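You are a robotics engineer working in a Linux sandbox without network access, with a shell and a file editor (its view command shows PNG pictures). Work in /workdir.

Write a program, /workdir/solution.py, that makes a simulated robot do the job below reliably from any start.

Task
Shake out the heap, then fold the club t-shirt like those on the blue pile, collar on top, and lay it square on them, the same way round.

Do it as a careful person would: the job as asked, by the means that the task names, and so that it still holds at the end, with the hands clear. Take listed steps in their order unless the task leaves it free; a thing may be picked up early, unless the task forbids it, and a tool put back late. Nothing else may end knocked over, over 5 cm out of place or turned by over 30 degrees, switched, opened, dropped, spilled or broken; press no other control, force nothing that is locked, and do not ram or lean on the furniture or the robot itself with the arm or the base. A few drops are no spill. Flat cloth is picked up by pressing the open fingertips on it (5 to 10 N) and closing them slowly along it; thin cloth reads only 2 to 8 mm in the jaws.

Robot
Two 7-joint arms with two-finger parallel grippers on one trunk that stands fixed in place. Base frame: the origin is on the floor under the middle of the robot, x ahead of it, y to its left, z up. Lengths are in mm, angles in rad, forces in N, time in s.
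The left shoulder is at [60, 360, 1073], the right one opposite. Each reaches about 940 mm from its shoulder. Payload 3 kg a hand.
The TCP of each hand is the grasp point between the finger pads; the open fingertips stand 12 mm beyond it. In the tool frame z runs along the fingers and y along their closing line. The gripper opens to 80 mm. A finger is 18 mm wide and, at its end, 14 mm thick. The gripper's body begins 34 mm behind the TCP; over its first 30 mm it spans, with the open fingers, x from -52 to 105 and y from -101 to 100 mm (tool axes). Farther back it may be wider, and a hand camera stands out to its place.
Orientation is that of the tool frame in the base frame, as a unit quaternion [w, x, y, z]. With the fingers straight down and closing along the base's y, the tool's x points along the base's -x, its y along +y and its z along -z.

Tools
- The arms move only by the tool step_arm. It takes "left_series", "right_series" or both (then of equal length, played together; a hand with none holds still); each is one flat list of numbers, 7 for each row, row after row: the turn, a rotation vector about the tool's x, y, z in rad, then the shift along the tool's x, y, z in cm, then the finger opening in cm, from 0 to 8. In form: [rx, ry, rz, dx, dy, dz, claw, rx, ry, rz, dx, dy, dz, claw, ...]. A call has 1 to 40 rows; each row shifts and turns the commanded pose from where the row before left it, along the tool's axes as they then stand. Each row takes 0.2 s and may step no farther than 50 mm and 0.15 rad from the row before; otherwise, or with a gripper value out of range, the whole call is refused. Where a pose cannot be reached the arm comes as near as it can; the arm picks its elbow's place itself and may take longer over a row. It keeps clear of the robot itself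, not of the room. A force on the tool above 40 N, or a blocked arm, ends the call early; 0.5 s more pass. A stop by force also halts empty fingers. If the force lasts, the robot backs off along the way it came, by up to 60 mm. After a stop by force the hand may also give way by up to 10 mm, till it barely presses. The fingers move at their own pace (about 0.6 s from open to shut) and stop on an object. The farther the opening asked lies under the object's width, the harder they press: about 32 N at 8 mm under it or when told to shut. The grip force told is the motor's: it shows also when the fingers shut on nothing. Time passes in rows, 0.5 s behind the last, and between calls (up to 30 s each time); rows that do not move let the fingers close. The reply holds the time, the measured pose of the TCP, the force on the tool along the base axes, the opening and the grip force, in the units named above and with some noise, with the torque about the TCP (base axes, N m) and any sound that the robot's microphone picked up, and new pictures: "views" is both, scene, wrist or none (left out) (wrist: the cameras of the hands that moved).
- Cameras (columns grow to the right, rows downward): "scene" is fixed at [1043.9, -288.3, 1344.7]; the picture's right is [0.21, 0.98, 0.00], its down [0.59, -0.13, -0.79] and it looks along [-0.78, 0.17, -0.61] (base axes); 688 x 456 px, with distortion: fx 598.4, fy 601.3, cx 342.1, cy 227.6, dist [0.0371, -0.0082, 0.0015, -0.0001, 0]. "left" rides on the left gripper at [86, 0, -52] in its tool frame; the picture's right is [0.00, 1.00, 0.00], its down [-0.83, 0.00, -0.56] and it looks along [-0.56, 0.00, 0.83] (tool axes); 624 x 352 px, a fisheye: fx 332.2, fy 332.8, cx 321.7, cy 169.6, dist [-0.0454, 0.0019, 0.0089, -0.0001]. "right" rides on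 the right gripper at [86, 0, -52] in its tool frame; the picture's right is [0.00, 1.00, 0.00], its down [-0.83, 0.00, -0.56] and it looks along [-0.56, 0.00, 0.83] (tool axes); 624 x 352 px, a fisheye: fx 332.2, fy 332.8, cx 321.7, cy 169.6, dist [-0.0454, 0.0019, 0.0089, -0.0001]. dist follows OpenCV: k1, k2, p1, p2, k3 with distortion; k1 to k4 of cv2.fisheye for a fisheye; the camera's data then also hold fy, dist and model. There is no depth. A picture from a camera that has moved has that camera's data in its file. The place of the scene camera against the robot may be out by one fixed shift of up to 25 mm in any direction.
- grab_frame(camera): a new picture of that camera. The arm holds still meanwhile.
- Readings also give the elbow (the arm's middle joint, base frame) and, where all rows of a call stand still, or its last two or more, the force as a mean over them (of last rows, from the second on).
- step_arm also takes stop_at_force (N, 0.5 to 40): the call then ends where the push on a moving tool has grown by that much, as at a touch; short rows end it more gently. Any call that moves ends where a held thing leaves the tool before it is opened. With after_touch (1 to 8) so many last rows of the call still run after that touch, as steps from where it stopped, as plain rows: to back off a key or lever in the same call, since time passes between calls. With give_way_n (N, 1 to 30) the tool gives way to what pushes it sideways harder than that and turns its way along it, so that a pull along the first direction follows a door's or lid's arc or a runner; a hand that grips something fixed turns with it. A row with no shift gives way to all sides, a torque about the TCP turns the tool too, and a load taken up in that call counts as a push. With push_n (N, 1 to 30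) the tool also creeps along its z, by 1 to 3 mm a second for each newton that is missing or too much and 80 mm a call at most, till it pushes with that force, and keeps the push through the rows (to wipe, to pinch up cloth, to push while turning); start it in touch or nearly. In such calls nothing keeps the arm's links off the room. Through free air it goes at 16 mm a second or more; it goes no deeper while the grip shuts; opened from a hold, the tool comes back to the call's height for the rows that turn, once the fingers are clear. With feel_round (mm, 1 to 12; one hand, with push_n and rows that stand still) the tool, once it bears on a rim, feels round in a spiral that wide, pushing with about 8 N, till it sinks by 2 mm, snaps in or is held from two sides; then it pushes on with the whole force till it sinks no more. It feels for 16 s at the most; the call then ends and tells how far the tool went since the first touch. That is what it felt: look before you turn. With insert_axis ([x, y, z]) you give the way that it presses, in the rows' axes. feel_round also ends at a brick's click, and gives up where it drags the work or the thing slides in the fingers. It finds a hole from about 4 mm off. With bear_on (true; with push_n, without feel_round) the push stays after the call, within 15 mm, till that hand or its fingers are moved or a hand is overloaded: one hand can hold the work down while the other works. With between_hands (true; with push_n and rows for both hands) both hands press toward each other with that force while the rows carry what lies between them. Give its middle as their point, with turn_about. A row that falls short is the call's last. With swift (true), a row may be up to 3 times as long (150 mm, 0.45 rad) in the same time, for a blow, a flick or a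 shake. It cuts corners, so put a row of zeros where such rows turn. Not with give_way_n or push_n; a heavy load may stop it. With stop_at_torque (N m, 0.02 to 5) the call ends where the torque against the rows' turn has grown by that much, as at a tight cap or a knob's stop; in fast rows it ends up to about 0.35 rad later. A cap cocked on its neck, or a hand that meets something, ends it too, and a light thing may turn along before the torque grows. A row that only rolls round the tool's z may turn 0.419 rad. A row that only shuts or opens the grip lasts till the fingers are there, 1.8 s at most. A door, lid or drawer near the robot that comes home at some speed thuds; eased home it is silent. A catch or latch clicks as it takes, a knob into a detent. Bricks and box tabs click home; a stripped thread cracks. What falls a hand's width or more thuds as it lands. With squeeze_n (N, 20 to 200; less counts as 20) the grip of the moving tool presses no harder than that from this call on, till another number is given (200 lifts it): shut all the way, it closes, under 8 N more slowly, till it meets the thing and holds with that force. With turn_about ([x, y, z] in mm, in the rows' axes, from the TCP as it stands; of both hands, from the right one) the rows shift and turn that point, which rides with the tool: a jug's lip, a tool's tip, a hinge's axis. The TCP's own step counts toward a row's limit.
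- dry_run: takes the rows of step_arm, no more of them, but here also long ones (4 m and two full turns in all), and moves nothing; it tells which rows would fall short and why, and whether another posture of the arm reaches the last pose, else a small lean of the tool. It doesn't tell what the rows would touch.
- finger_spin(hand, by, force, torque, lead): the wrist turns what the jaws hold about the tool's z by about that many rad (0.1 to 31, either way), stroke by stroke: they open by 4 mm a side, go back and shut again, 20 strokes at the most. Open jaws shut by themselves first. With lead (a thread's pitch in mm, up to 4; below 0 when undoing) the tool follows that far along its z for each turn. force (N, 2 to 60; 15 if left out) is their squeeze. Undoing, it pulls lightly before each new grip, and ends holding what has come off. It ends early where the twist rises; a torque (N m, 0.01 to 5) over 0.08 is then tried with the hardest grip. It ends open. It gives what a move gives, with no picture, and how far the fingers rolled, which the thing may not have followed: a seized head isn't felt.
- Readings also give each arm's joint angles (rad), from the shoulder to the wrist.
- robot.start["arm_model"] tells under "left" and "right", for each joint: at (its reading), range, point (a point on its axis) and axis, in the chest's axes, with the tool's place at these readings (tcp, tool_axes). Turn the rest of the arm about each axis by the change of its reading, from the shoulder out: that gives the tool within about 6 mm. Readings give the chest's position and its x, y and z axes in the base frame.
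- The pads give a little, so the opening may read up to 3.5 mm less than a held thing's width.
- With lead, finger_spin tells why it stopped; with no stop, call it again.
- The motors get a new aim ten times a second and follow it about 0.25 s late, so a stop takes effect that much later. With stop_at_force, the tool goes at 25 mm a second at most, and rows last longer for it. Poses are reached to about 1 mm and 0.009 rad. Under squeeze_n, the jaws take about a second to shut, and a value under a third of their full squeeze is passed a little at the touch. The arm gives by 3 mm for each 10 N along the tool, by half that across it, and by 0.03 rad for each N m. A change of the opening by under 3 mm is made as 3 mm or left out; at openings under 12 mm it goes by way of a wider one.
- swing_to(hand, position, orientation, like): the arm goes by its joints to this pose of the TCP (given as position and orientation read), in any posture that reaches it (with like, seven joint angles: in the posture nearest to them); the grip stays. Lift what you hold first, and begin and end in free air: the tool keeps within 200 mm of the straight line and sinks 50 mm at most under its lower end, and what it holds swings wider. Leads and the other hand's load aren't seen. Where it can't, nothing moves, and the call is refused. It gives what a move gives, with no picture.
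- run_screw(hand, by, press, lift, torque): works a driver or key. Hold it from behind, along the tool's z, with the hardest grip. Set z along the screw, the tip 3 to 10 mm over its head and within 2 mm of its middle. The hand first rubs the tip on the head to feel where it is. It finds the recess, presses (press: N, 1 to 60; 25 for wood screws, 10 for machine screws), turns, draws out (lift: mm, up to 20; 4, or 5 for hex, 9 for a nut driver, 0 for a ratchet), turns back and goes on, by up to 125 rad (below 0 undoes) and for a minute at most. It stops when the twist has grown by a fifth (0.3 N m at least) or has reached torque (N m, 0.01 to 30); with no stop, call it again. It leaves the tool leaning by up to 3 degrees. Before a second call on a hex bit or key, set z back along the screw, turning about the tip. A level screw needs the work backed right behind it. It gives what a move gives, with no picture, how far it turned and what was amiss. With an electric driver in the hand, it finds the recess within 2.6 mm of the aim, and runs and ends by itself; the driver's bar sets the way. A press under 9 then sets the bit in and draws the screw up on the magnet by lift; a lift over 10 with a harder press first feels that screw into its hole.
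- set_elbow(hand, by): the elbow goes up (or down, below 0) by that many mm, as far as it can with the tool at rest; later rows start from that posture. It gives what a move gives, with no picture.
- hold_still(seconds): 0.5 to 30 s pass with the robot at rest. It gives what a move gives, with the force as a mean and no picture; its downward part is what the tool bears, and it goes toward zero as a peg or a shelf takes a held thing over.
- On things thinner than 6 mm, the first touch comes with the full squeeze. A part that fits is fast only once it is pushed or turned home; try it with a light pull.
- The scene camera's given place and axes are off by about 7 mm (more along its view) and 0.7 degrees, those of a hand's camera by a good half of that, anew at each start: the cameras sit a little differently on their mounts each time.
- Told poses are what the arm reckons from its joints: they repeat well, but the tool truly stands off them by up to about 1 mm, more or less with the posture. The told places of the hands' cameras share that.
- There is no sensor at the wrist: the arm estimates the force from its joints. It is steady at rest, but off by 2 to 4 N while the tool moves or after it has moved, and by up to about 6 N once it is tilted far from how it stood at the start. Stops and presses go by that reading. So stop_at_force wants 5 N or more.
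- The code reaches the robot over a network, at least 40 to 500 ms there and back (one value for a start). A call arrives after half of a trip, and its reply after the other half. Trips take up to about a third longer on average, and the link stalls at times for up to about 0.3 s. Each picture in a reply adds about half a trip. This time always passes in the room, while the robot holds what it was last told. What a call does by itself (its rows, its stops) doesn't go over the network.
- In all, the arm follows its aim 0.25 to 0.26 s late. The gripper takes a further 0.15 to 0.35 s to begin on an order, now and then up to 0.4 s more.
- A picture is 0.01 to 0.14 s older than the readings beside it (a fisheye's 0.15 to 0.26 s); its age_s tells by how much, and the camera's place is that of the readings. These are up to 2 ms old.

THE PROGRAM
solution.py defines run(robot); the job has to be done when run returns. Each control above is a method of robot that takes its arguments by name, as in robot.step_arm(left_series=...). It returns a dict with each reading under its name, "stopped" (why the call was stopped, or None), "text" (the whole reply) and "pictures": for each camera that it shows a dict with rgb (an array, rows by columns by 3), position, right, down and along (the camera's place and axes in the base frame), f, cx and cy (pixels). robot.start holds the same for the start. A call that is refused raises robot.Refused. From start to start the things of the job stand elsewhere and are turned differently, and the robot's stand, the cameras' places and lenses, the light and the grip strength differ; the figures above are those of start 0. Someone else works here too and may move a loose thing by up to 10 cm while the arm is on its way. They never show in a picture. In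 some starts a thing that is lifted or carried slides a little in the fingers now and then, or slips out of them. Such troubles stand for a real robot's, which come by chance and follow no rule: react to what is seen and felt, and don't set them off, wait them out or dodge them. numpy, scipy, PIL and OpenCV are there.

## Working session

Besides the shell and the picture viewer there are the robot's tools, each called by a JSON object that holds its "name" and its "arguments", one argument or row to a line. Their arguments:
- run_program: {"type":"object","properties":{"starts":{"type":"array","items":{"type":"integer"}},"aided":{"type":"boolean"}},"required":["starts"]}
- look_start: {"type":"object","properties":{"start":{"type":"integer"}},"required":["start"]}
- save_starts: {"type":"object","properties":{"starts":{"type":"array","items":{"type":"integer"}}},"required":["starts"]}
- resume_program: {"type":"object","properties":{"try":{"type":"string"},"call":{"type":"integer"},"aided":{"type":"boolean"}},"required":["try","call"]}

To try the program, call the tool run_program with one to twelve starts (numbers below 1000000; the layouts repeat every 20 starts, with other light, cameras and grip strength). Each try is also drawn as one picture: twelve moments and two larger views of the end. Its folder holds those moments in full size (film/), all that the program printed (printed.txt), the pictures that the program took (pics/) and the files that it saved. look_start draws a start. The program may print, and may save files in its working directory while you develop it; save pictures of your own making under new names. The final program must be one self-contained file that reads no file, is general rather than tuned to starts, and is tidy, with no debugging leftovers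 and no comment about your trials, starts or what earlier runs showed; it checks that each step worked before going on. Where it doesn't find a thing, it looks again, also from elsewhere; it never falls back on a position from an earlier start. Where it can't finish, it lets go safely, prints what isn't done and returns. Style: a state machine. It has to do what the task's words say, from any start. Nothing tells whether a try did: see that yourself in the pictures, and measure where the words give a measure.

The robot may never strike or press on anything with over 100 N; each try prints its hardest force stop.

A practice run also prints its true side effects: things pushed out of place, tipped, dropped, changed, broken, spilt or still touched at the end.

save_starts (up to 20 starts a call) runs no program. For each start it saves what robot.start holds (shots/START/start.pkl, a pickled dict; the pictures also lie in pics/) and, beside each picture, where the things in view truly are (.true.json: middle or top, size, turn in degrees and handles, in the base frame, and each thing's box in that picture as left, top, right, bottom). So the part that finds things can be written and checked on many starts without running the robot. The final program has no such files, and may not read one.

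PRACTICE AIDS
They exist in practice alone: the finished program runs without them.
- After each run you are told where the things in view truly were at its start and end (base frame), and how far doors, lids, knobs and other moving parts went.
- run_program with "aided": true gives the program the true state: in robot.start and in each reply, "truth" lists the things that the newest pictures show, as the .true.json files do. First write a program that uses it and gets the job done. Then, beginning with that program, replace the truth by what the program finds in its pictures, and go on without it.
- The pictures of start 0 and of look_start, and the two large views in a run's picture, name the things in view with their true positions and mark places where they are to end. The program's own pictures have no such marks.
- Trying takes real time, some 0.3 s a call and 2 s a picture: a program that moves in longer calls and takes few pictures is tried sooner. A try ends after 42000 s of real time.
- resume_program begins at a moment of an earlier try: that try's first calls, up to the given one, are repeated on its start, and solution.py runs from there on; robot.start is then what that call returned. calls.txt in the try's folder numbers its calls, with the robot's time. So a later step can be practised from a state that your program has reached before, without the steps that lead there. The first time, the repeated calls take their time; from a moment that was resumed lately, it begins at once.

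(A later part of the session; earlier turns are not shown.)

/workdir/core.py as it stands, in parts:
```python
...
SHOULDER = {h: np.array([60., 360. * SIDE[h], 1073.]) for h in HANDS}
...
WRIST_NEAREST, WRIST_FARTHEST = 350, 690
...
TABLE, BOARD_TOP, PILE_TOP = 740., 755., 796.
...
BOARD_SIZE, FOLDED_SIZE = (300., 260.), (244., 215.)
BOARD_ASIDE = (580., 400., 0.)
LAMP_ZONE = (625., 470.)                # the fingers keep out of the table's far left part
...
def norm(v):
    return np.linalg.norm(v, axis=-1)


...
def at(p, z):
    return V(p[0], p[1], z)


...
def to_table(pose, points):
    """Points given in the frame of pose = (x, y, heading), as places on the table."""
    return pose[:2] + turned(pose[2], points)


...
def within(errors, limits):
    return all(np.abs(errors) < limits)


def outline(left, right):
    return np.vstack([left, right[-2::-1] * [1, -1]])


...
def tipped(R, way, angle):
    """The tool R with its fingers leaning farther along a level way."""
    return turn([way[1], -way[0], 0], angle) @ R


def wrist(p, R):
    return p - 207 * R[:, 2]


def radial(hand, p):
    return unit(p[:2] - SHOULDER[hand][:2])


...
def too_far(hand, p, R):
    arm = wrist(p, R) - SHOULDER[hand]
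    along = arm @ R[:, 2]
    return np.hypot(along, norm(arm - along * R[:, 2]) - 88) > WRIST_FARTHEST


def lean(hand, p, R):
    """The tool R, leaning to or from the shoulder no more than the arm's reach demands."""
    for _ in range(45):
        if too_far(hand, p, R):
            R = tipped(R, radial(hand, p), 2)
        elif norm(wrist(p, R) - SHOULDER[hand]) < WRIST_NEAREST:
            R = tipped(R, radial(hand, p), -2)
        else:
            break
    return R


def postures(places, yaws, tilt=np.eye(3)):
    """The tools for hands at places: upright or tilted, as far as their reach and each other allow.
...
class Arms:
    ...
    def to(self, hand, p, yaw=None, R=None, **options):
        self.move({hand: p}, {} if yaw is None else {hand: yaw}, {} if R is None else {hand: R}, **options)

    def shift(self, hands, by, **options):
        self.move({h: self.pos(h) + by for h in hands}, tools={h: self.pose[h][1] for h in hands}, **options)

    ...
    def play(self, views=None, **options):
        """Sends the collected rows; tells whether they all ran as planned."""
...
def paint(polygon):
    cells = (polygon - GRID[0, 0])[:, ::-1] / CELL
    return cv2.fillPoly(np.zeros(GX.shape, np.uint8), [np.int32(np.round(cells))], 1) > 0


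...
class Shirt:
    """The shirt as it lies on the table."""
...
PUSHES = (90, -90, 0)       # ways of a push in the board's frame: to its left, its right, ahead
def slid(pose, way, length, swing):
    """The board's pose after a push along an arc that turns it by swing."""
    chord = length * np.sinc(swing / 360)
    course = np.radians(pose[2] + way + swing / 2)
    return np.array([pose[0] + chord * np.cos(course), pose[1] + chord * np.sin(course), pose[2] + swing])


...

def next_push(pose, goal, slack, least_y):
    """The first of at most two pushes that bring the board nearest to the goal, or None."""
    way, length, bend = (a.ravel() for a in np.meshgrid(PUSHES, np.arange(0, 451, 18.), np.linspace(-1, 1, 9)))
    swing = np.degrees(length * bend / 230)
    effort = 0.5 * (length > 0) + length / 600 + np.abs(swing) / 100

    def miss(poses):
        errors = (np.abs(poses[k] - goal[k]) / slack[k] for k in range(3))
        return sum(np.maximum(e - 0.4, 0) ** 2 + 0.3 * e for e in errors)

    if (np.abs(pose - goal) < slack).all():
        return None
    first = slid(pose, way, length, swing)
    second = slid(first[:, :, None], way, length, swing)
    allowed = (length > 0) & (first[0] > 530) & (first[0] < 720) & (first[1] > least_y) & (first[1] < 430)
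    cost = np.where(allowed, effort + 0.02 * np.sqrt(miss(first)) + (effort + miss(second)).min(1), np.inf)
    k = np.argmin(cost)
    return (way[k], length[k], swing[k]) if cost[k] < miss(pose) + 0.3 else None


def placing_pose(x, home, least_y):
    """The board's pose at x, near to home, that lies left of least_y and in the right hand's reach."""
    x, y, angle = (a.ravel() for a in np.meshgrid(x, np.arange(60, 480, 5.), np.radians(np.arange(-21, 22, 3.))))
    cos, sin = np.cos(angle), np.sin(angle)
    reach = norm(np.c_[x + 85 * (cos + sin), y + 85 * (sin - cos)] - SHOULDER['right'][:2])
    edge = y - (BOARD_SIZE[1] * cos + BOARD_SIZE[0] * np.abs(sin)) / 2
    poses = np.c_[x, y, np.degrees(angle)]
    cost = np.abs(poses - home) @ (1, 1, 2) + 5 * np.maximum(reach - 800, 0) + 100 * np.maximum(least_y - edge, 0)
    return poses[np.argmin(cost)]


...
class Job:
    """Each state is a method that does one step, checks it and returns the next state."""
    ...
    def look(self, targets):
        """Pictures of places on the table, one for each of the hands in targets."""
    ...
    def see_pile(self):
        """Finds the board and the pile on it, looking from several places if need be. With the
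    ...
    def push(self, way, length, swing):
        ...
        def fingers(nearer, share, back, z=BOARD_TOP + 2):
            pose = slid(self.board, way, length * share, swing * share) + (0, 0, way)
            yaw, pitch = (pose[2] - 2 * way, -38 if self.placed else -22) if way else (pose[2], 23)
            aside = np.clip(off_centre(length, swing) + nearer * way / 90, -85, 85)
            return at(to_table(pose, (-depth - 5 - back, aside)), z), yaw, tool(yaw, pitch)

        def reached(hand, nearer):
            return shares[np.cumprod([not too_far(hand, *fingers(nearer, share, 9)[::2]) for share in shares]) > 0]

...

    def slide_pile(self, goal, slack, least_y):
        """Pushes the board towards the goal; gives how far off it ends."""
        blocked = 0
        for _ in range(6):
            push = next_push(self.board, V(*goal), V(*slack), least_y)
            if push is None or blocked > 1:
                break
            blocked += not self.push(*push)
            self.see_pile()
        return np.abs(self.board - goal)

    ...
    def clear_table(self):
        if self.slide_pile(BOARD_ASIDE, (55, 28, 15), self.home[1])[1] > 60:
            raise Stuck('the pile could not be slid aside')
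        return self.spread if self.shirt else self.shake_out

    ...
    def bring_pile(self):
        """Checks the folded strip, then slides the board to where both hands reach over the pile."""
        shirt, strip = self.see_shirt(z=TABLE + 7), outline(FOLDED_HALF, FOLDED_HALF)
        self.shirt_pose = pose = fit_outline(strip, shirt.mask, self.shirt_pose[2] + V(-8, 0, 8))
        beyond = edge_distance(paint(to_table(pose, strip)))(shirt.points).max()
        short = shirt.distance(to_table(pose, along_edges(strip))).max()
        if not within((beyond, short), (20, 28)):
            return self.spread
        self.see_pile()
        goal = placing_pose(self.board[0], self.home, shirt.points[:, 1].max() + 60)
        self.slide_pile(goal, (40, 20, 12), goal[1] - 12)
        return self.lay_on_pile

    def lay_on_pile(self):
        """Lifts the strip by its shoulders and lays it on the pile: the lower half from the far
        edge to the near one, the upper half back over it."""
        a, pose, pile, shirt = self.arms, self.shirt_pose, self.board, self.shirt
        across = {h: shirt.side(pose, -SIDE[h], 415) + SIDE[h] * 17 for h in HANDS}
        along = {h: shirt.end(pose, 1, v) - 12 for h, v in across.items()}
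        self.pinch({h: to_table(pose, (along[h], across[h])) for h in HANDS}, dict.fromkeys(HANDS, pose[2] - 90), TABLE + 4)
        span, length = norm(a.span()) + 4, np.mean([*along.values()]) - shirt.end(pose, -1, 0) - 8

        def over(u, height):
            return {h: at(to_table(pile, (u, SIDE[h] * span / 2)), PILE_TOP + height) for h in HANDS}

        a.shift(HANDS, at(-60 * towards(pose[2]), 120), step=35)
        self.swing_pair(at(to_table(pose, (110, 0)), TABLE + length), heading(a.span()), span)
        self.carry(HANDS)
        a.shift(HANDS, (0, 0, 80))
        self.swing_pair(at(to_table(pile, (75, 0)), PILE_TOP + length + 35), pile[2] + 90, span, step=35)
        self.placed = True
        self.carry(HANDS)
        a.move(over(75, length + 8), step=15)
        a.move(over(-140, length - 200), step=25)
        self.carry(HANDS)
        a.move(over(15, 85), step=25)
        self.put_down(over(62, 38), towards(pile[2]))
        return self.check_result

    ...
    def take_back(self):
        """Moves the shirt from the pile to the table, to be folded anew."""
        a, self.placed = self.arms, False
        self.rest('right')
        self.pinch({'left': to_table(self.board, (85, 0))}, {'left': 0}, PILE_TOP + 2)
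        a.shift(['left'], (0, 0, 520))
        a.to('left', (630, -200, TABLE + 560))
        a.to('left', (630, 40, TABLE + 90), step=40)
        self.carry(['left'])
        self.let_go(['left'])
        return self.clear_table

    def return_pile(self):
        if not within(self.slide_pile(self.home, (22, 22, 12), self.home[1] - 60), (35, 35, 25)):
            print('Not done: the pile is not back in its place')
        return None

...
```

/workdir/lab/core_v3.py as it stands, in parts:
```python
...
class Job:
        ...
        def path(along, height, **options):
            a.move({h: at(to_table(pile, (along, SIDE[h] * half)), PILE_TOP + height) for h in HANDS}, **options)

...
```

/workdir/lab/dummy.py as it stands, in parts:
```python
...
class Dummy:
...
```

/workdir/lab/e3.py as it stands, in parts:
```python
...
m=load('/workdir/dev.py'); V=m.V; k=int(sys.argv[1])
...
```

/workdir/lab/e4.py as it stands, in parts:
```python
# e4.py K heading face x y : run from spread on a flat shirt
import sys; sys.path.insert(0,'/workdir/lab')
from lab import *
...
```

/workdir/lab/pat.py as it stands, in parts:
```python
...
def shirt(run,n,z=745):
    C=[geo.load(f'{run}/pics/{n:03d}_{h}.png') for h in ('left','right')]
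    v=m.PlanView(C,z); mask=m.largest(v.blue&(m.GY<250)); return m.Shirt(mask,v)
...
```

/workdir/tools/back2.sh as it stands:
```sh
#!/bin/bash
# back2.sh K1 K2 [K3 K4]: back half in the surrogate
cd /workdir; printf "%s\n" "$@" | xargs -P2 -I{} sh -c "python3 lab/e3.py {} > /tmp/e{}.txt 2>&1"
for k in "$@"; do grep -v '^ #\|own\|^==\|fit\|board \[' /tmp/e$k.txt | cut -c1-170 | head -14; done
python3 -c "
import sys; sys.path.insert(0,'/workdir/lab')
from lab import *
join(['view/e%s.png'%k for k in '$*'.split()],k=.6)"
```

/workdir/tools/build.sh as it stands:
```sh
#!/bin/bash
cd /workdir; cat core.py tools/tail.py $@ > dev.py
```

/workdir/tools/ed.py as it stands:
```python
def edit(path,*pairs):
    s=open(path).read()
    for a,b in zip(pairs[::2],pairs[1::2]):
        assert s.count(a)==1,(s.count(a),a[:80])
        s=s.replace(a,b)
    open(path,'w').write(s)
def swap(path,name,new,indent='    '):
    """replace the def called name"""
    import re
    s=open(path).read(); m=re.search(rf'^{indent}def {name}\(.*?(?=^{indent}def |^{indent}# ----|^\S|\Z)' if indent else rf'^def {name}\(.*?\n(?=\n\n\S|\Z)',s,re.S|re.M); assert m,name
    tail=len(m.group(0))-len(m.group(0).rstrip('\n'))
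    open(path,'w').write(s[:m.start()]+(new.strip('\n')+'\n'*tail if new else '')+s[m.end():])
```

```bash
cd /workdir; cp core.py lab/core_v9.py; python3 - <<'E'
import sys; sys.path.insert(0,'tools')
from ed import *
swap('core.py','next_push','''
def next_push(pose, errors, least_y):
    """The first of at most two pushes that best cut down the board's errors, or None. The function
    errors(x, y, heading) gives each of them in units of what is good enough."""
    way, length, bend = (a.ravel() for a in np.meshgrid(PUSHES, np.arange(0, 451, 18.), np.linspace(-1, 1, 9)))
    swing = np.degrees(length * bend / 230)
    effort = 0.5 * (length > 0) + length / 600 + np.abs(swing) / 100

    def miss(poses):
        return sum(np.maximum(e - 0.4, 0) ** 2 + 0.3 * e for e in errors(*poses))

    if max(errors(*pose)) < 1:
        return None
    first = slid(pose, way, length, swing)
    second = slid(first[:, :, None], way, length, swing)
    allowed = (length > 0) & (first[0] > 530) & (first[0] < 720) & (first[1] > least_y) & (first[1] < 430)
    cost = np.where(allowed, effort + 0.02 * np.sqrt(miss(first)) + (effort + miss(second)).min(1), np.inf)
    k = np.argmin(cost)
    return (way[k], length[k], swing[k]) if cost[k] < miss(pose) + 0.3 else None
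''','')
swap('core.py','placing_pose','''
def off_pose(goal, slack):
    return lambda *pose: [np.abs(pose[k] - goal[k]) / slack[k] for k in range(3)]


def off_placing(least_y):
    """Errors of a board whose pile is to lie left of least_y, and yet in the right hand's reach."""
    def errors(x, y, angle):
        cos, sin = np.cos(np.radians(angle)), np.sin(np.radians(angle))
        reach = np.hypot(x + 62 * cos + 95 * sin - SHOULDER['right'][0], y + 62 * sin - 95 * cos - SHOULDER['right'][1])
        edge = y - (FOLDED_SIZE[1] * cos + FOLDED_SIZE[0] * np.abs(sin)) / 2
        return np.maximum(reach - 790, 0) / 50, np.maximum(least_y + 16 - edge, 0) / 16, np.abs(angle) / 30

    return errors
''','')
swap('core.py','slide_pile','''
    def slide_pile(self, errors, least_y):
        """Pushes the board until its errors are small, keeping its middle left of least_y."""
        blocked = 0
        for _ in range(6):
            push = next_push(self.board, errors, least_y)
            if push is None or blocked > 1:
                break
            blocked += not self.push(*push)
            self.see_pile()
        return errors(*self.board)
''')
edit('core.py',"""        if self.slide_pile(BOARD_ASIDE, (55, 28, 15), self.home[1])[1] > 60:""",
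"""        if self.slide_pile(off_pose(BOARD_ASIDE, (55, 28, 15)), self.home[1])[1] > 2:""",
"""        goal = placing_pose(self.board[0], self.home, shirt.points[:, 1].max() + 60)
        self.slide_pile(goal, (40, 20, 12), goal[1] - 12)
""","""        least_y = shirt.points[:, 1].max() + 72
        self.slide_pile(off_placing(least_y), least_y + FOLDED_SIZE[1] / 2)
""",
"""        if not within(self.slide_pile(self.home, (22, 22, 12), self.home[1] - 60), (35, 35, 25)):""",
"""        if not within(self.slide_pile(off_pose(self.home, (22, 22, 12)), self.home[1] - 60), (1.6, 1.6, 2)):""")
E
cat > lab/plan.py <<'E'
import sys; sys.path.insert(0,'/workdir')
import core as m, numpy as np
V=m.V; rng=np.random.default_rng(0)
H=[(636,106,-16),(654,132,26),(599,204,1),(664,134,-12),(682,141,-13),(646,167,-16),(634,83,14),(678,193,9),(684,202,-8),(649,134,-25),(679,128,25),(654,216,-9),(655,124,21),(645,225,13),(676,178,20)]
def go(p,err,least):
    n=0
    for _ in range(6):
        q=m.next_push(p,err,least)
        if q is None: break
        w,l,s=q; p=m.slid(p,w,l*rng.normal(.96,.04)+rng.normal(0,4),s*rng.normal(.85,.15)+rng.normal(0,3)); n+=1
    return p,n
aside=eval(sys.argv[1]); slack=eval(sys.argv[2])
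for h in H:
    out=[]
    for rep in range(2):
        h=V(*h); p,n=go(h,m.off_pose(aside,slack),h[1]); e=m.off_placing(170); p2,n2=go(p,e,170+107); p3,n3=go(p2,m.off_pose(h,(22,22,12)),h[1]-60)
        E=e(*p2); out.append(f'{n}{p.round().astype(int)} {n2}{p2.round().astype(int)} reach{790+50*E[0]:.0f} e{E[1]:.1f} {n3}{(p3-h).round().astype(int)}')
    print(h,*out,sep=' | ')
E
python3 lab/plan.py "(580,400,0)" "(55,28,15)"; echo;  python3 lab/plan.py "(575,400,0)" "(40,28,15)"
```

```text
[636. 106. -16.] | 2[610 394   5] 1[611 315  -3] reach838 e0.0 3[-10  -9   3] | 2[638 384   4] 1[633 313 -11] reach838 e0.1 2[ 7 18  2]
[654. 132.  26.] | 1[562 394  13] 1[568 296  -6] reach790 e0.6 2[10 -5 -9] | 1[584 388   5] 1[589 301   2] reach824 e0.0 1[-13  11   7]
[599. 204.   1.] | 1[602 399  -3] 1[599 312  -2] reach829 e0.0 1[-6  6 -6] | 1[590 386   5] 1[597 296   5] reach831 e0.5 1[ 4 10  2]
[664. 134. -12.] | 2[648 413   7] 2[644 312 -11] reach845 e0.2 2[ 4 14  2] | 2[630 393  11] 2[637 290   0] reach847 e0.2 2[9 2 4]
[682. 141. -13.] | 2[665 399  12] 1[666 318 -11] reach865 e0.0 2[-7 10 -4] | 2[643 416  10] 1[644 307  -9] reach845 e0.3 2[-1  4 -2]
[646. 167. -16.] | 2[624 404   8] 2[626 300  -3] reach839 e0.0 2[ 4 12 -1] | 2[615 388  10] 2[627 295   3] reach848 e0.3 1[-21   4  11]
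[634.  83.  14.] | 1[612 382  -5] 1[600 304 -12] reach805 e0.8 2[-2 18 -8] | 1[577 412   6] 1[581 315   0] reach822 e0.0 2[ 1 10  3]
[678. 193.   9.] | 1[649 390   8] 1[651 301  -5] reach853 e0.2 2[-9  5 11] | 2[636 410   8] 2[629 314 -16] reach826 e0.6 2[-2  5 -5]
[684. 202.  -8.] | 2[667 400   7] 1[662 312 -13] reach855 e0.4 2[-7  4  3] | 2[657 408   8] 1[651 323 -16] reach848 e0.0 2[-7 11 -8]
[649. 134. -25.] | 2[617 385  10] 2[628 296   0] reach844 e0.0 2[ 0 13  1] | 2[648 395   5] 1[644 318 -10] reach852 e0.0 2[-3 -1 13]
[679. 128.  25.] | 1[598 380  11] 1[600 313  -8] reach818 e0.0 2[-7  2 -1] | 4[605 405  14] 1[608 318  -9] reach827 e0.0 2[-4 11 -3]
[654. 216.  -9.] | 2[615 406  13] 1[618 320  -8] reach838 e0.0 2[11  4  2] | 2[625 407   7] 1[623 319  -9] reach838 e0.0 3[-10   5  -2]
[655. 124.  21.] | 1[581 394  10] 3[596 298   0] reach823 e0.0 2[-12  -1  -9] | 1[580 390  10] 1[590 298   2] reach820 e0.0 2[-12   2  -1]
[645. 225.  13.] | 1[628 392  -2] 1[620 310 -10] reach828 e0.2 2[5 7 1] | 1[619 401   4] 1[616 309  -8] reach828 e0.1 2[-4  2 -8]
[676. 178.  20.] | 1[621 398   8] 1[620 309 -10] reach827 e0.3 2[-8 16 -3] | 1[617 385  12] 1[623 298  -4] reach832 e0.3 2[-8  8  2]

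[636. 106. -16.] | 2[588 389   5] 1[592 310   1] reach828 e0.0 2[ 8 20  1] | 2[601 402  10] 1[606 317  -2] reach838 e0.0 2[-4 12  5]
[654. 132.  26.] | 1[573 386   9] 1[582 301   3] reach820 e0.0 2[-15  -8   3] | 1[562 400  12] 1[569 320  -2] reach814 e0.0 2[-10   2   3]
[599. 204.   1.] | 1[602 399  -3] 1[599 312  -2] reach829 e0.0 1[-6  6 -6] | 1[590 386   5] 1[597 296   5] reach831 e0.5 1[ 4 10  2]
[664. 134. -12.] | 2[641 412  10] 2[646 293  -3] reach849 e0.5 2[ 0 14  2] | 2[616 407  15] 2[630 288   2] reach843 e0.5 2[6 2 6]
[682. 141. -13.] | 6[616 410   3] 1[607 315 -14] reach815 e0.3 2[-12   8  -2] | 3[608 411  13] 2[623 289   2] reach839 e0.5 2[-1 13  1]
[646. 167. -16.] | 2[598 399  17] 4[619 301  -6] reach829 e0.3 2[-17  -4   1] | 4[604 392  10] 2[615 293   0] reach832 e0.1 2[ 7 14  4]
[634.  83.  14.] | 2[555 401  12] 1[566 297   0] reach799 e0.0 3[-1  2 -4] | 2[591 385  -3] 1[584 316  -9] reach808 e0.0 2[-15  13  -2]
[678. 193.   9.] | 2[599 397  15] 1[605 308  -7] reach822 e0.0 2[-7  1 -3] | 2[605 396   7] 1[608 317  -2] reach839 e0.0 2[-3 -1  0]
[684. 202.  -8.] | 3[617 400   7] 1[615 314 -10] reach828 e0.0 2[5 3 0] | 2[648 404  13] 2[648 306  -9] reach849 e0.3 2[ 5 13  7]
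[649. 134. -25.] | 2[645 412  14] 2[648 302  -9] reach844 e0.6 2[-6  8  1] | 3[602 383   9] 1[607 308  -2] reach832 e0.0 2[2 3 3]
[679. 128.  25.] | 1[598 401   8] 1[601 313  -4] reach829 e0.0 3[  1 -10 -11] | 1[587 392  14] 3[602 306   0] reach830 e0.0 2[ 1 -4 -6]
[654. 216.  -9.] | 2[637 411   8] 1[635 320 -10] reach846 e0.0 2[-1 12 -4] | 2[646 403   8] 1[641 316 -16] reach837 e0.4 2[ 6 -1 -1]
[655. 124.  21.] | 1[600 377   4] 1[599 307  -5] reach821 e0.0 2[-1  3 -3] | 1[581 396  10] 1[585 318  -3] reach823 e0.0 2[-13   9   1]
[645. 225.  13.] | 1[605 399  13] 2[614 298  -3] reach829 e0.1 2[-11   7  -2] | 1[610 389  11] 1[614 308  -5] reach833 e0.0 2[-5 11  4]
[676. 178.  20.] | 2[599 389  10] 1[605 306  -1] reach832 e0.0 3[-7  0 -4] | 2[597 412  10] 1[604 301  -4] reach821 e0.0 2[-19  -2  -6]
```

```bash
cd /workdir; python3 - <<'E'
import sys; sys.path.insert(0,'tools')
from ed import *
edit('core.py',"BOARD_ASIDE = (580., 400., 0.)","BOARD_ASIDE = (575., 400., 0.)","(55, 28, 15)","(45, 28, 15)")
E
cat > lab/zk.py <<'E'
import sys,types; sys.path[:0]=['/workdir','/workdir/lab']
import core as m, numpy as np
from dummy import Dummy
V=m.V
for board in [(648,302,-9),(605,306,0),(640,316,-16),(566,297,0),(660,300,5)]:
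    r=Dummy(); j=m.Job(r); a=j.arms
    j.look({'left':(600,300),'right':(600,-190)})
    pose=V(580,-385,90); mask=m.paint(m.to_table(pose,m.outline(m.FOLDED_HALF,m.FOLDED_HALF)))
    j.shirt=m.Shirt(mask,types.SimpleNamespace(yellow=mask&False)); j.shirt_pose=pose; j.board=V(*board); r.log.clear()
    row=a.row; L=[]
    def row2(h,p,R): row(h,p,R); L.append((h,p.round(),np.degrees(np.arccos(-R[2,2])).round(),(R[:,2]).round(2)))
    a.row=row2
    try: j.lay_on_pile(); a.play()
    except Exception as e: print('EXC',e)
    print(board,*r.log, 'q', np.round(r.H['right'].q,1), np.round(r.H['left'].q,1))
    if board[0]==648:
        for h in m.HANDS: print(h,*[f'{x[1].astype(int).tolist()}{x[2]:.0f}'.replace(' ','') for x in L if x[0]==h][::3])
    r.log.clear(); j.look({'left':(600,300),'right':(600,-190)})
    try: j.take_back(); a.play()
    except Exception as e: print('EXC',e)
    print('   back',*r.log)
E
python3 lab/zk.py
```

```text
(648, 302, -9) [n18 cl27@9 LOW748] [n14 cl13@13 Y-549] [n23 cl13@1 Y-560] [n14 cl22@11] [n13 cl19@11] [n5 cl22@2] q [ 0.9  1.  -0.4  1.1  0.   0.4 -0.5] [-0.   0.5  0.   1.9  0.1  0.4  1.3]
left [529,288,1172]10 [589,252,1049]5 [649,216,927]1 [669,143,853]0 [669,74,816]0 [669,74,756]0 [669,59,808]0 [669,14,898]0 [670,-84,997]0 [670,-181,1095]20 [671,-254,1169]44 [671,-275,1270]52 [687,-177,1271]36 [703,-78,1271]28 [714,18,1272]20 [723,112,1274]13 [729,208,1276]10 [733,301,1279]8 [736,380,1281]8 [719,383,1237]2 [666,391,1185]nan [612,400,1133]0 [559,408,1081]0 [539,411,1030]0 [585,404,980]0 [631,397,930]0 [677,390,881]0 [723,382,834]20 [745,379,840]20
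right [507,-173,1172]10 [500,-123,1051]5 [493,-73,929]1 [491,5,856]6 [491,74,819]24 [491,74,759]24 [491,59,811]23 [491,14,901]24 [490,-84,999]22 [490,-181,1095]36 [489,-254,1169]40 [489,-275,1270]40 [514,-212,1271]38 [538,-149,1271]31 [568,-83,1272]27 [600,-16,1274]23 [635,55,1276]23 [674,134,1279]33 [708,200,1281]54 [690,203,1237]44 [637,212,1185]28 [584,220,1133]19 [531,228,1081]17 [511,232,1030]18 [557,224,980]18 [603,217,930]18 [649,210,881]19 [695,202,834]34 [717,199,840]37
   back [n16 cl45@0] [n19 cl307@0] [n36 cl104@21 SHORT277] [n3 cl291@2]
(605, 306, 0) [n18 cl27@9 LOW748] [n14 cl13@13 Y-549] [n23 cl13@1 Y-564] [n14 cl24@7] [n13 cl23@12] [n5 cl19@1] q [ 0.9  1.  -0.3  1.2  0.1  0.4 -0.8] [-0.   0.3 -0.   2.1  0.1  0.3  1.4]
   back [n16 cl41@0] [n18 cl307@0] [n36 cl104@21 SHORT82] [n3 cl291@2]
(640, 316, -16) [n18 cl27@9 LOW748] [n14 cl13@13 Y-549] [n23 cl13@1 Y-560] [n14 cl23@11] [n13 cl23@4] [n5 cl22@3] q [ 1.   1.  -0.3  1.2 -0.1  0.5 -0.3] [-0.1  0.5  0.   1.9  0.2  0.4  1.1]
   back [n15 cl49@0] [n19 cl307@0] [n36 cl104@21 SHORT229] [n3 cl291@2]
(566, 297, 0) [n18 cl27@9 LOW748] [n14 cl13@13 Y-549] [n23 cl13@1 Y-566] [n14 cl23@6] [n13 cl23@12] [n5 cl23@2] q [ 0.9  0.8 -0.2  1.4  0.2  0.5 -0.9] [ 0.   0.2 -0.1  2.3  0.1  0.3  1.4]
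   back [n16 cl24@0] [n18 cl307@0] [n36 cl104@21] [n3 cl291@2]
(660, 300, 5) [n18 cl27@9 LOW748] [n14 cl13@13 Y-549] [n28 cl13@1 Y-562] [n17 cl22@11] [n15 cl18@11] [n10 cl43@0 SHORT179 LOW759] q [ 1.1  1.7 -1.3  0.8  1.2 -0.6 -0.7] [-0.   0.4 -0.1  2.   0.   0.4  1.6]
   back [n25 cl82@3] [n19 cl307@0] [n36 cl104@21 SHORT334] [n3 cl291@2]/workdir/lab/zk.py:11: RuntimeWarning: invalid value encountered in arccos
  def row2(h,p,R): row(h,p,R); L.append((h,p.round(),np.degrees(np.arccos(-R[2,2])).round(),(R[:,2]).round(2)))
```

```bash
cd /workdir; python3 - <<'E'
import sys; sys.path.insert(0,'tools')
from ed import *
swap('core.py','too_far','''
def overreach(hand, p, R):
    """How far the arm falls short of the pose."""
    arm = wrist(p, R) - SHOULDER[hand]
    along = arm @ R[:, 2]
    return np.hypot(along, norm(arm - along * R[:, 2]) - 88) - WRIST_FARTHEST
''','')
swap('core.py','lean','''
def lean(hand, p, R):
    """The tool R, leaning to or from the shoulder no more than the arm's reach demands."""
    for _ in range(45):
        outward = tipped(R, radial(hand, p), 2)
        if overreach(hand, p, R) > max(overreach(hand, p, outward) + 1, 0):
            R = outward
        elif norm(wrist(p, R) - SHOULDER[hand]) < WRIST_NEAREST:
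            R = tipped(R, radial(hand, p), -2)
        else:
            break
    return R
''','')
edit('core.py',"[not too_far(hand, *fingers(nearer, share, 9)[::2]) for share in shares]","[overreach(hand, *fingers(nearer, s, 9)[::2]) < 0 for s in shares]",
"to_table(pose, (110, 0)), TABLE + length)","to_table(pose, (240, 0)), TABLE + length)",
"""        a.shift(['left'], (0, 0, 520))
""","""        a.to('left', at(self.board, PILE_TOP + 500))
""")
E
grep -n too_far core.py; python3 lab/zk.py 2>/dev/null | grep -v '^left\|^right'; cat lab/e3.py; cat lab/lab.py | head -70
python3 - <<'E'
import sys; sys.path.insert(0,'/workdir')
import core as m, numpy as np
for z in (752,834,1000,1100,1280,1370):
    print(z,[ (s,round(np.degrees(np.arccos(min(1,-m.lean('right',m.V(60+s,-360,z),m.DOWN)[2,2])))),round(m.overreach('right',m.V(60+s,-360,z),m.lean('right',m.V(60+s,-360,z),m.DOWN)))) for s in (600,700,780,810,840,870,900)])
E
```

```text
(648, 302, -9) [n18 cl27@9 LOW748] [n11 cl32@9 Y-532] [n20 cl16@1 SHORT13 Y-540] [n14 cl22@11] [n13 cl19@11] [n5 cl22@2] q [ 0.9  1.  -0.3  1.1 -0.   0.4 -0.5] [-0.   0.5  0.   1.9  0.1  0.4  1.3]
   back [n16 cl45@0] [n19 cl307@0] [n35 cl104@20] [n3 cl291@2]
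(605, 306, 0) [n18 cl27@9 LOW748] [n11 cl32@9 Y-532] [n21 cl16@1 SHORT13 Y-540] [n14 cl24@7] [n13 cl23@12] [n5 cl19@1] q [ 0.9  0.9 -0.3  1.2  0.1  0.4 -0.8] [-0.   0.3 -0.   2.1  0.1  0.3  1.4]
   back [n16 cl41@0] [n18 cl307@0] [n35 cl104@20] [n3 cl291@2]
(640, 316, -16) [n18 cl27@9 LOW748] [n11 cl32@9 Y-532] [n20 cl16@1 SHORT13 Y-540] [n14 cl23@11] [n13 cl23@4] [n5 cl22@3] q [ 1.   1.  -0.3  1.2 -0.1  0.5 -0.3] [-0.1  0.5  0.1  1.9  0.2  0.4  1.1]
   back [n15 cl49@0] [n19 cl307@0] [n35 cl104@20] [n3 cl291@2]
(566, 297, 0) [n18 cl27@9 LOW748] [n11 cl32@9 Y-532] [n20 cl16@1 SHORT13 Y-540] [n14 cl23@6] [n13 cl23@12] [n5 cl23@2] q [ 0.9  0.8 -0.2  1.4  0.2  0.5 -0.8] [ 0.   0.2 -0.1  2.3  0.1  0.3  1.4]
   back [n16 cl24@0] [n18 cl307@0] [n35 cl104@20] [n3 cl291@2]
(660, 300, 5) [n18 cl27@9 LOW748] [n11 cl32@9 Y-532] [n23 cl16@1 SHORT13 Y-540] [n15 cl22@9] [n14 cl18@10] [n5 cl33@2] q [ 0.9  1.2 -0.5  1.   0.   0.1 -0.6] [ 0.   0.4 -0.1  2.   0.   0.4  1.6]
   back [n18 cl64@0] [n19 cl307@0] [n35 cl104@20] [n3 cl291@2]
# back half from a flat shirt: e3.py K   (odd K: hem right)
import sys; sys.path.insert(0,'/workdir/lab')
from lab import *
m=load('/workdir/dev.py'); V=m.V; k=int(sys.argv[1])
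import os; L=Lab(m,c=float(os.environ.get("C",6)),h=float(os.environ.get("H",12)),start=k,seed=k,thick=float(os.environ.get("TH",1.7))); j,a=L.flat((690,-65),90 if k%2 else -90,True); L.autosave(f'/workdir/view/e{k}.png',9)
j.home=V(*L.r.home[:2],np.degrees(L.r.home[2])); j.board=V(580,400,0)
see=j.see_shirt
def see2(*p,**q): r=see(*p,**q); L.shot('look',scale=.7); return r
j.see_shirt=see2
car=j.carry
def car2(*p,**q):
    car(*p,**q)
    if sys._getframe(1).f_code.co_name=='lay_on_pile': L.shot('hang','x',scale=.8); L.shot('hang','y',scale=.8)
j.carry=car2
j.return_pile=lambda:(L.shot('pile',centre=np.r_[L.r.board[:2],800],scale=.9),L.box(V(*L.r.board[:2],np.degrees(L.r.board[2])),scale=.9),print(L.r.score()))[2]

st=j.spread
while st: st=st()
import sys,time; sys.path[:0]=['/workdir/sim','/workdir/tools','/workdir']
import fake; from fake import Fake, quick, pickle, np, cv2
from mont import mont
import importlib.util
def load(path):
    sp=importlib.util.spec_from_file_location('sol',path); m=importlib.util.module_from_spec(sp); sp.loader.exec_module(m); return m
class Lab:
    def __init__(s,m,c=12.,h=17.,start=0,seed=0,board=(580,400,0),**kw):
        s.r=Fake(start,seed,None,h=h,c=c,seam=.7,comp=.15,mu=.4,**kw); s.c=s.r.c; s.m=m; s.ims=[]; s.names=[]
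        if board: s.r.board[:]=[board[0],board[1],np.radians(board[2])]
    def flat(s,centre,heading,up):
        s.c.flat(np.array(centre,float),heading,up); s.c.set_boxes([fake.TABLE])
        for i in range(30): s.c.block()
        return s.go()
    def go(s):
        s.r.begin(); s.job=s.m.Job(s.r); s.a=s.job.arms; return s.job,s.a
    def P(s,u,v):
        w=np.exp(-np.sum((s.c.UV-[v,u])**2,1)/200); A=np.c_[np.ones(len(w)),s.c.UV-[v,u]]
        return np.linalg.lstsq(A*w[:,None],s.c.X*w[:,None],rcond=None)[0][0]
    def shot(s,name,view='top',centre=None,scale=.55):
        im=quick(s.c,view,360,scale,None if centre is None else np.array(centre,float)); s.ims.append(im); s.names.append(f'{name} t{s.r.t:.0f}')
    def box(s,pose,size=(244,215),scale=.55):
        p=s.m.to_table(np.array(pose,float),s.m.rectangle(size))-pose[:2]; cv2.polylines(s.ims[-1],[np.int32(180-p[:,::-1]*scale)],True,(0,0,255),1)
    def save(s,f,cols=6): mont(s.ims,f,cols,1,s.names)
    def autosave(s,f,cols=7):
        import atexit; atexit.register(lambda:(s.shot('end'),s.save(f,cols)))
def join(files,out='/workdir/view/a.png',k=.7):
    I=[cv2.imread(f) for f in files]; w=max(i.shape[1] for i in I); cv2.imwrite(out,np.concatenate([np.pad(i,((0,0),(0,w-i.shape[1]),(0,0))) for i in I])); cv2.imwrite(out,cv2.resize(cv2.imread(out),None,fx=k,fy=k,interpolation=cv2.INTER_AREA))
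752 [(600, 0, -165), (700, 0, -67), (780, 4, -2), (810, 14, -1), (840, 28, -1), (870, 42, 13), (900, 42, 42)]
834 [(600, 0, -177), (700, 0, -77), (780, 2, -4), (810, 10, -1), (840, 22, -4), (870, 36, -2), (900, 46, 18)]
1000 [(600, 0, -161), (700, 0, -64), (780, 4, 0), (810, 12, 0), (840, 22, -4), (870, 32, -2), (900, 48, -3)]
1100 [(600, 0, -127), (700, 0, -35), (780, 12, -6), (810, 20, -6), (840, 28, -4), (870, 38, -3), (900, 52, -2)]
1280 [(600, 0, -32), (700, 14, -6), (780, 32, -6), (810, 38, 0), (840, 48, -3), (870, 60, -2), (900, 74, 10)]
1370 [(600, 8, -1), (700, 28, -6), (780, 46, -6), (810, 54, -5), (840, 64, -2), (870, 80, 6), (900, 80, 34)]
```

```bash
cd /workdir; tools/build.sh; time timeout 560 tools/back2.sh 1 3; grep 'lay_on\|put_down\|check' /tmp/e1.txt | tail -12 | cut -c1-200
```

```text
  check lies_open True [8, 18, 4, 1, 14, -1] (22, 24, 20, 22, 45, 40)
   swing_to left [0.31 0.2  0.3  1.44 0.05 1.68 0.6 ] 0.002799923082009333
  swing left [0.31 0.2  0.3  1.44 0.05 1.68 0.6 ]
   swing_to right [-0.05 -0.08  0.28  1.76  0.07  1.64  0.23] 0.03449028129700882
  swing right [-0.05 -0.08  0.28  1.76  0.07  1.64  0.23]
  check fold_other_side True [3, -3, -3, 11, 20, 10, 3] (14, 22, 20, 20, 22, 22, 26)
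   swing_to left [0.31 0.2  0.3  1.44 0.05 1.68 0.6 ] 0.0027387622967703362
  swing left [0.31 0.2  0.3  1.44 0.05 1.68 0.6 ]
  check bring_pile False [3, 34] (20, 28)
   swing_to left [-0.37 -0.29  0.24  1.98  0.04  1.64 -0.14] 0.004046357639972792
  swing left [-0.37 -0.29  0.24  1.98  0.04  1.64 -0.14]
   !! shelf right call 18 t=75.1 row 10
   !! shelf right call 19 t=76.3 row 0
   !! short left call 19 t=76.5 row 1 by 6 mm 0.01 rad at [ 639. -165. 1243.] q [ 0.7   0.81  0.12  0.5  -0.09  1.53  0.73]
  check lies_open True [17, 5, 14, 13, 8, -1] (22, 24, 20, 22, 45, 40)
   swing_to left [0.31 0.2  0.29 1.44 0.05 1.68 0.6 ] 0.002584378793719554
  swing left [0.31 0.2  0.3  1.44 0.05 1.68 0.6 ]
   swing_to right [-0.05 -0.08  0.28  1.76  0.07  1.64  0.23] 0.03845033854562712
  swing right [-0.05 -0.08  0.28  1.76  0.07  1.64  0.23]
  check fold_other_side True [2, -4, -2, 6, 12, 8, 3] (14, 22, 20, 20, 22, 22, 26)
   swing_to left [0.31 0.2  0.3  1.44 0.05 1.68 0.6 ] 0.0029254875050962648
  swing left [0.31 0.2  0.3  1.44 0.05 1.68 0.6 ]
  check bring_pile True [0, 24] (20, 28)
   swing_to left [-0.37 -0.29  0.24  1.98  0.04  1.64 -0.14] 0.004178759348472925
  swing left [-0.36 -0.29  0.24  1.98  0.04  1.64 -0.14]
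   swing_to left [-0.18 -0.28  0.25  1.97  0.08  1.64  0.06] 0.002101448823942977
  swing left [-0.18 -0.28  0.26  1.97  0.08  1.64  0.06]
   swing_to right [ 0.06 -0.14  0.26  1.83  0.09  1.63  0.3 ] 0.0035614701381626508
  check lies_open True [8, 18, 4, 1, 14, -1] (22, 24, 20, 22, 45, 40)
  check fold_other_side True [3, -3, -3, 11, 20, 10, 3] (14, 22, 20, 20, 22, 22, 26)
  check bring_pile False [3, 34] (20, 28)
== bring_pile -> lay_on_pile t67 r76
== lay_on_pile -> check_result t88 r125
  check check_result False [31, 106, 10, -4] (25, 25, 30, 30)
== check_result -> <lambda> t101 r135
real	2m16.438s
user	4m8.042s
sys	0m0.811s
```

```bash
cd /workdir; grep -h '!!\|score\|{' /tmp/e1.txt /tmp/e3.txt | cut -c1-220 | head -20; tail -3 /tmp/e1.txt | cut -c1-250; tail -3 /tmp/e3.txt | cut -c1-250
```

```text
   !! shelf right call 18 t=75.1 row 10
   !! shelf right call 19 t=76.3 row 0
   !! short left call 19 t=76.5 row 1 by 6 mm 0.01 rad at [ 639. -165. 1243.] q [ 0.7   0.81  0.12  0.5  -0.09  1.53  0.73]
{'t': 101, 'awake': 41, 'lo': [97.0, -129.0], 'hi': [83.0, -4.0], 'z': [-54.0, 51.0], 'neck': [150.0, -155.0], 'board': [-73.0, 161.0, -26.0]}
{'t': 93, 'awake': 39, 'lo': [72.0, -43.0], 'hi': [79.0, 61.0], 'z': [-54.0, 24.0], 'neck': [180.0, 66.0], 'board': [-83.0, 169.0, 12.0]}
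  check check_result False [31, 106, 10, -4] (25, 25, 30, 30)
== check_result -> <lambda> t101 r135
{'t': 101, 'awake': 41, 'lo': [97.0, -129.0], 'hi': [83.0, -4.0], 'z': [-54.0, 51.0], 'neck': [150.0, -155.0], 'board': [-73.0, 161.0, -26.0]}
  check check_result False [46, 50, 111, 36] (25, 25, 30, 30)
== check_result -> <lambda> t93 r121
{'t': 93, 'awake': 39, 'lo': [72.0, -43.0], 'hi': [79.0, 61.0], 'z': [-54.0, 24.0], 'neck': [180.0, 66.0], 'board': [-83.0, 169.0, 12.0]}
```

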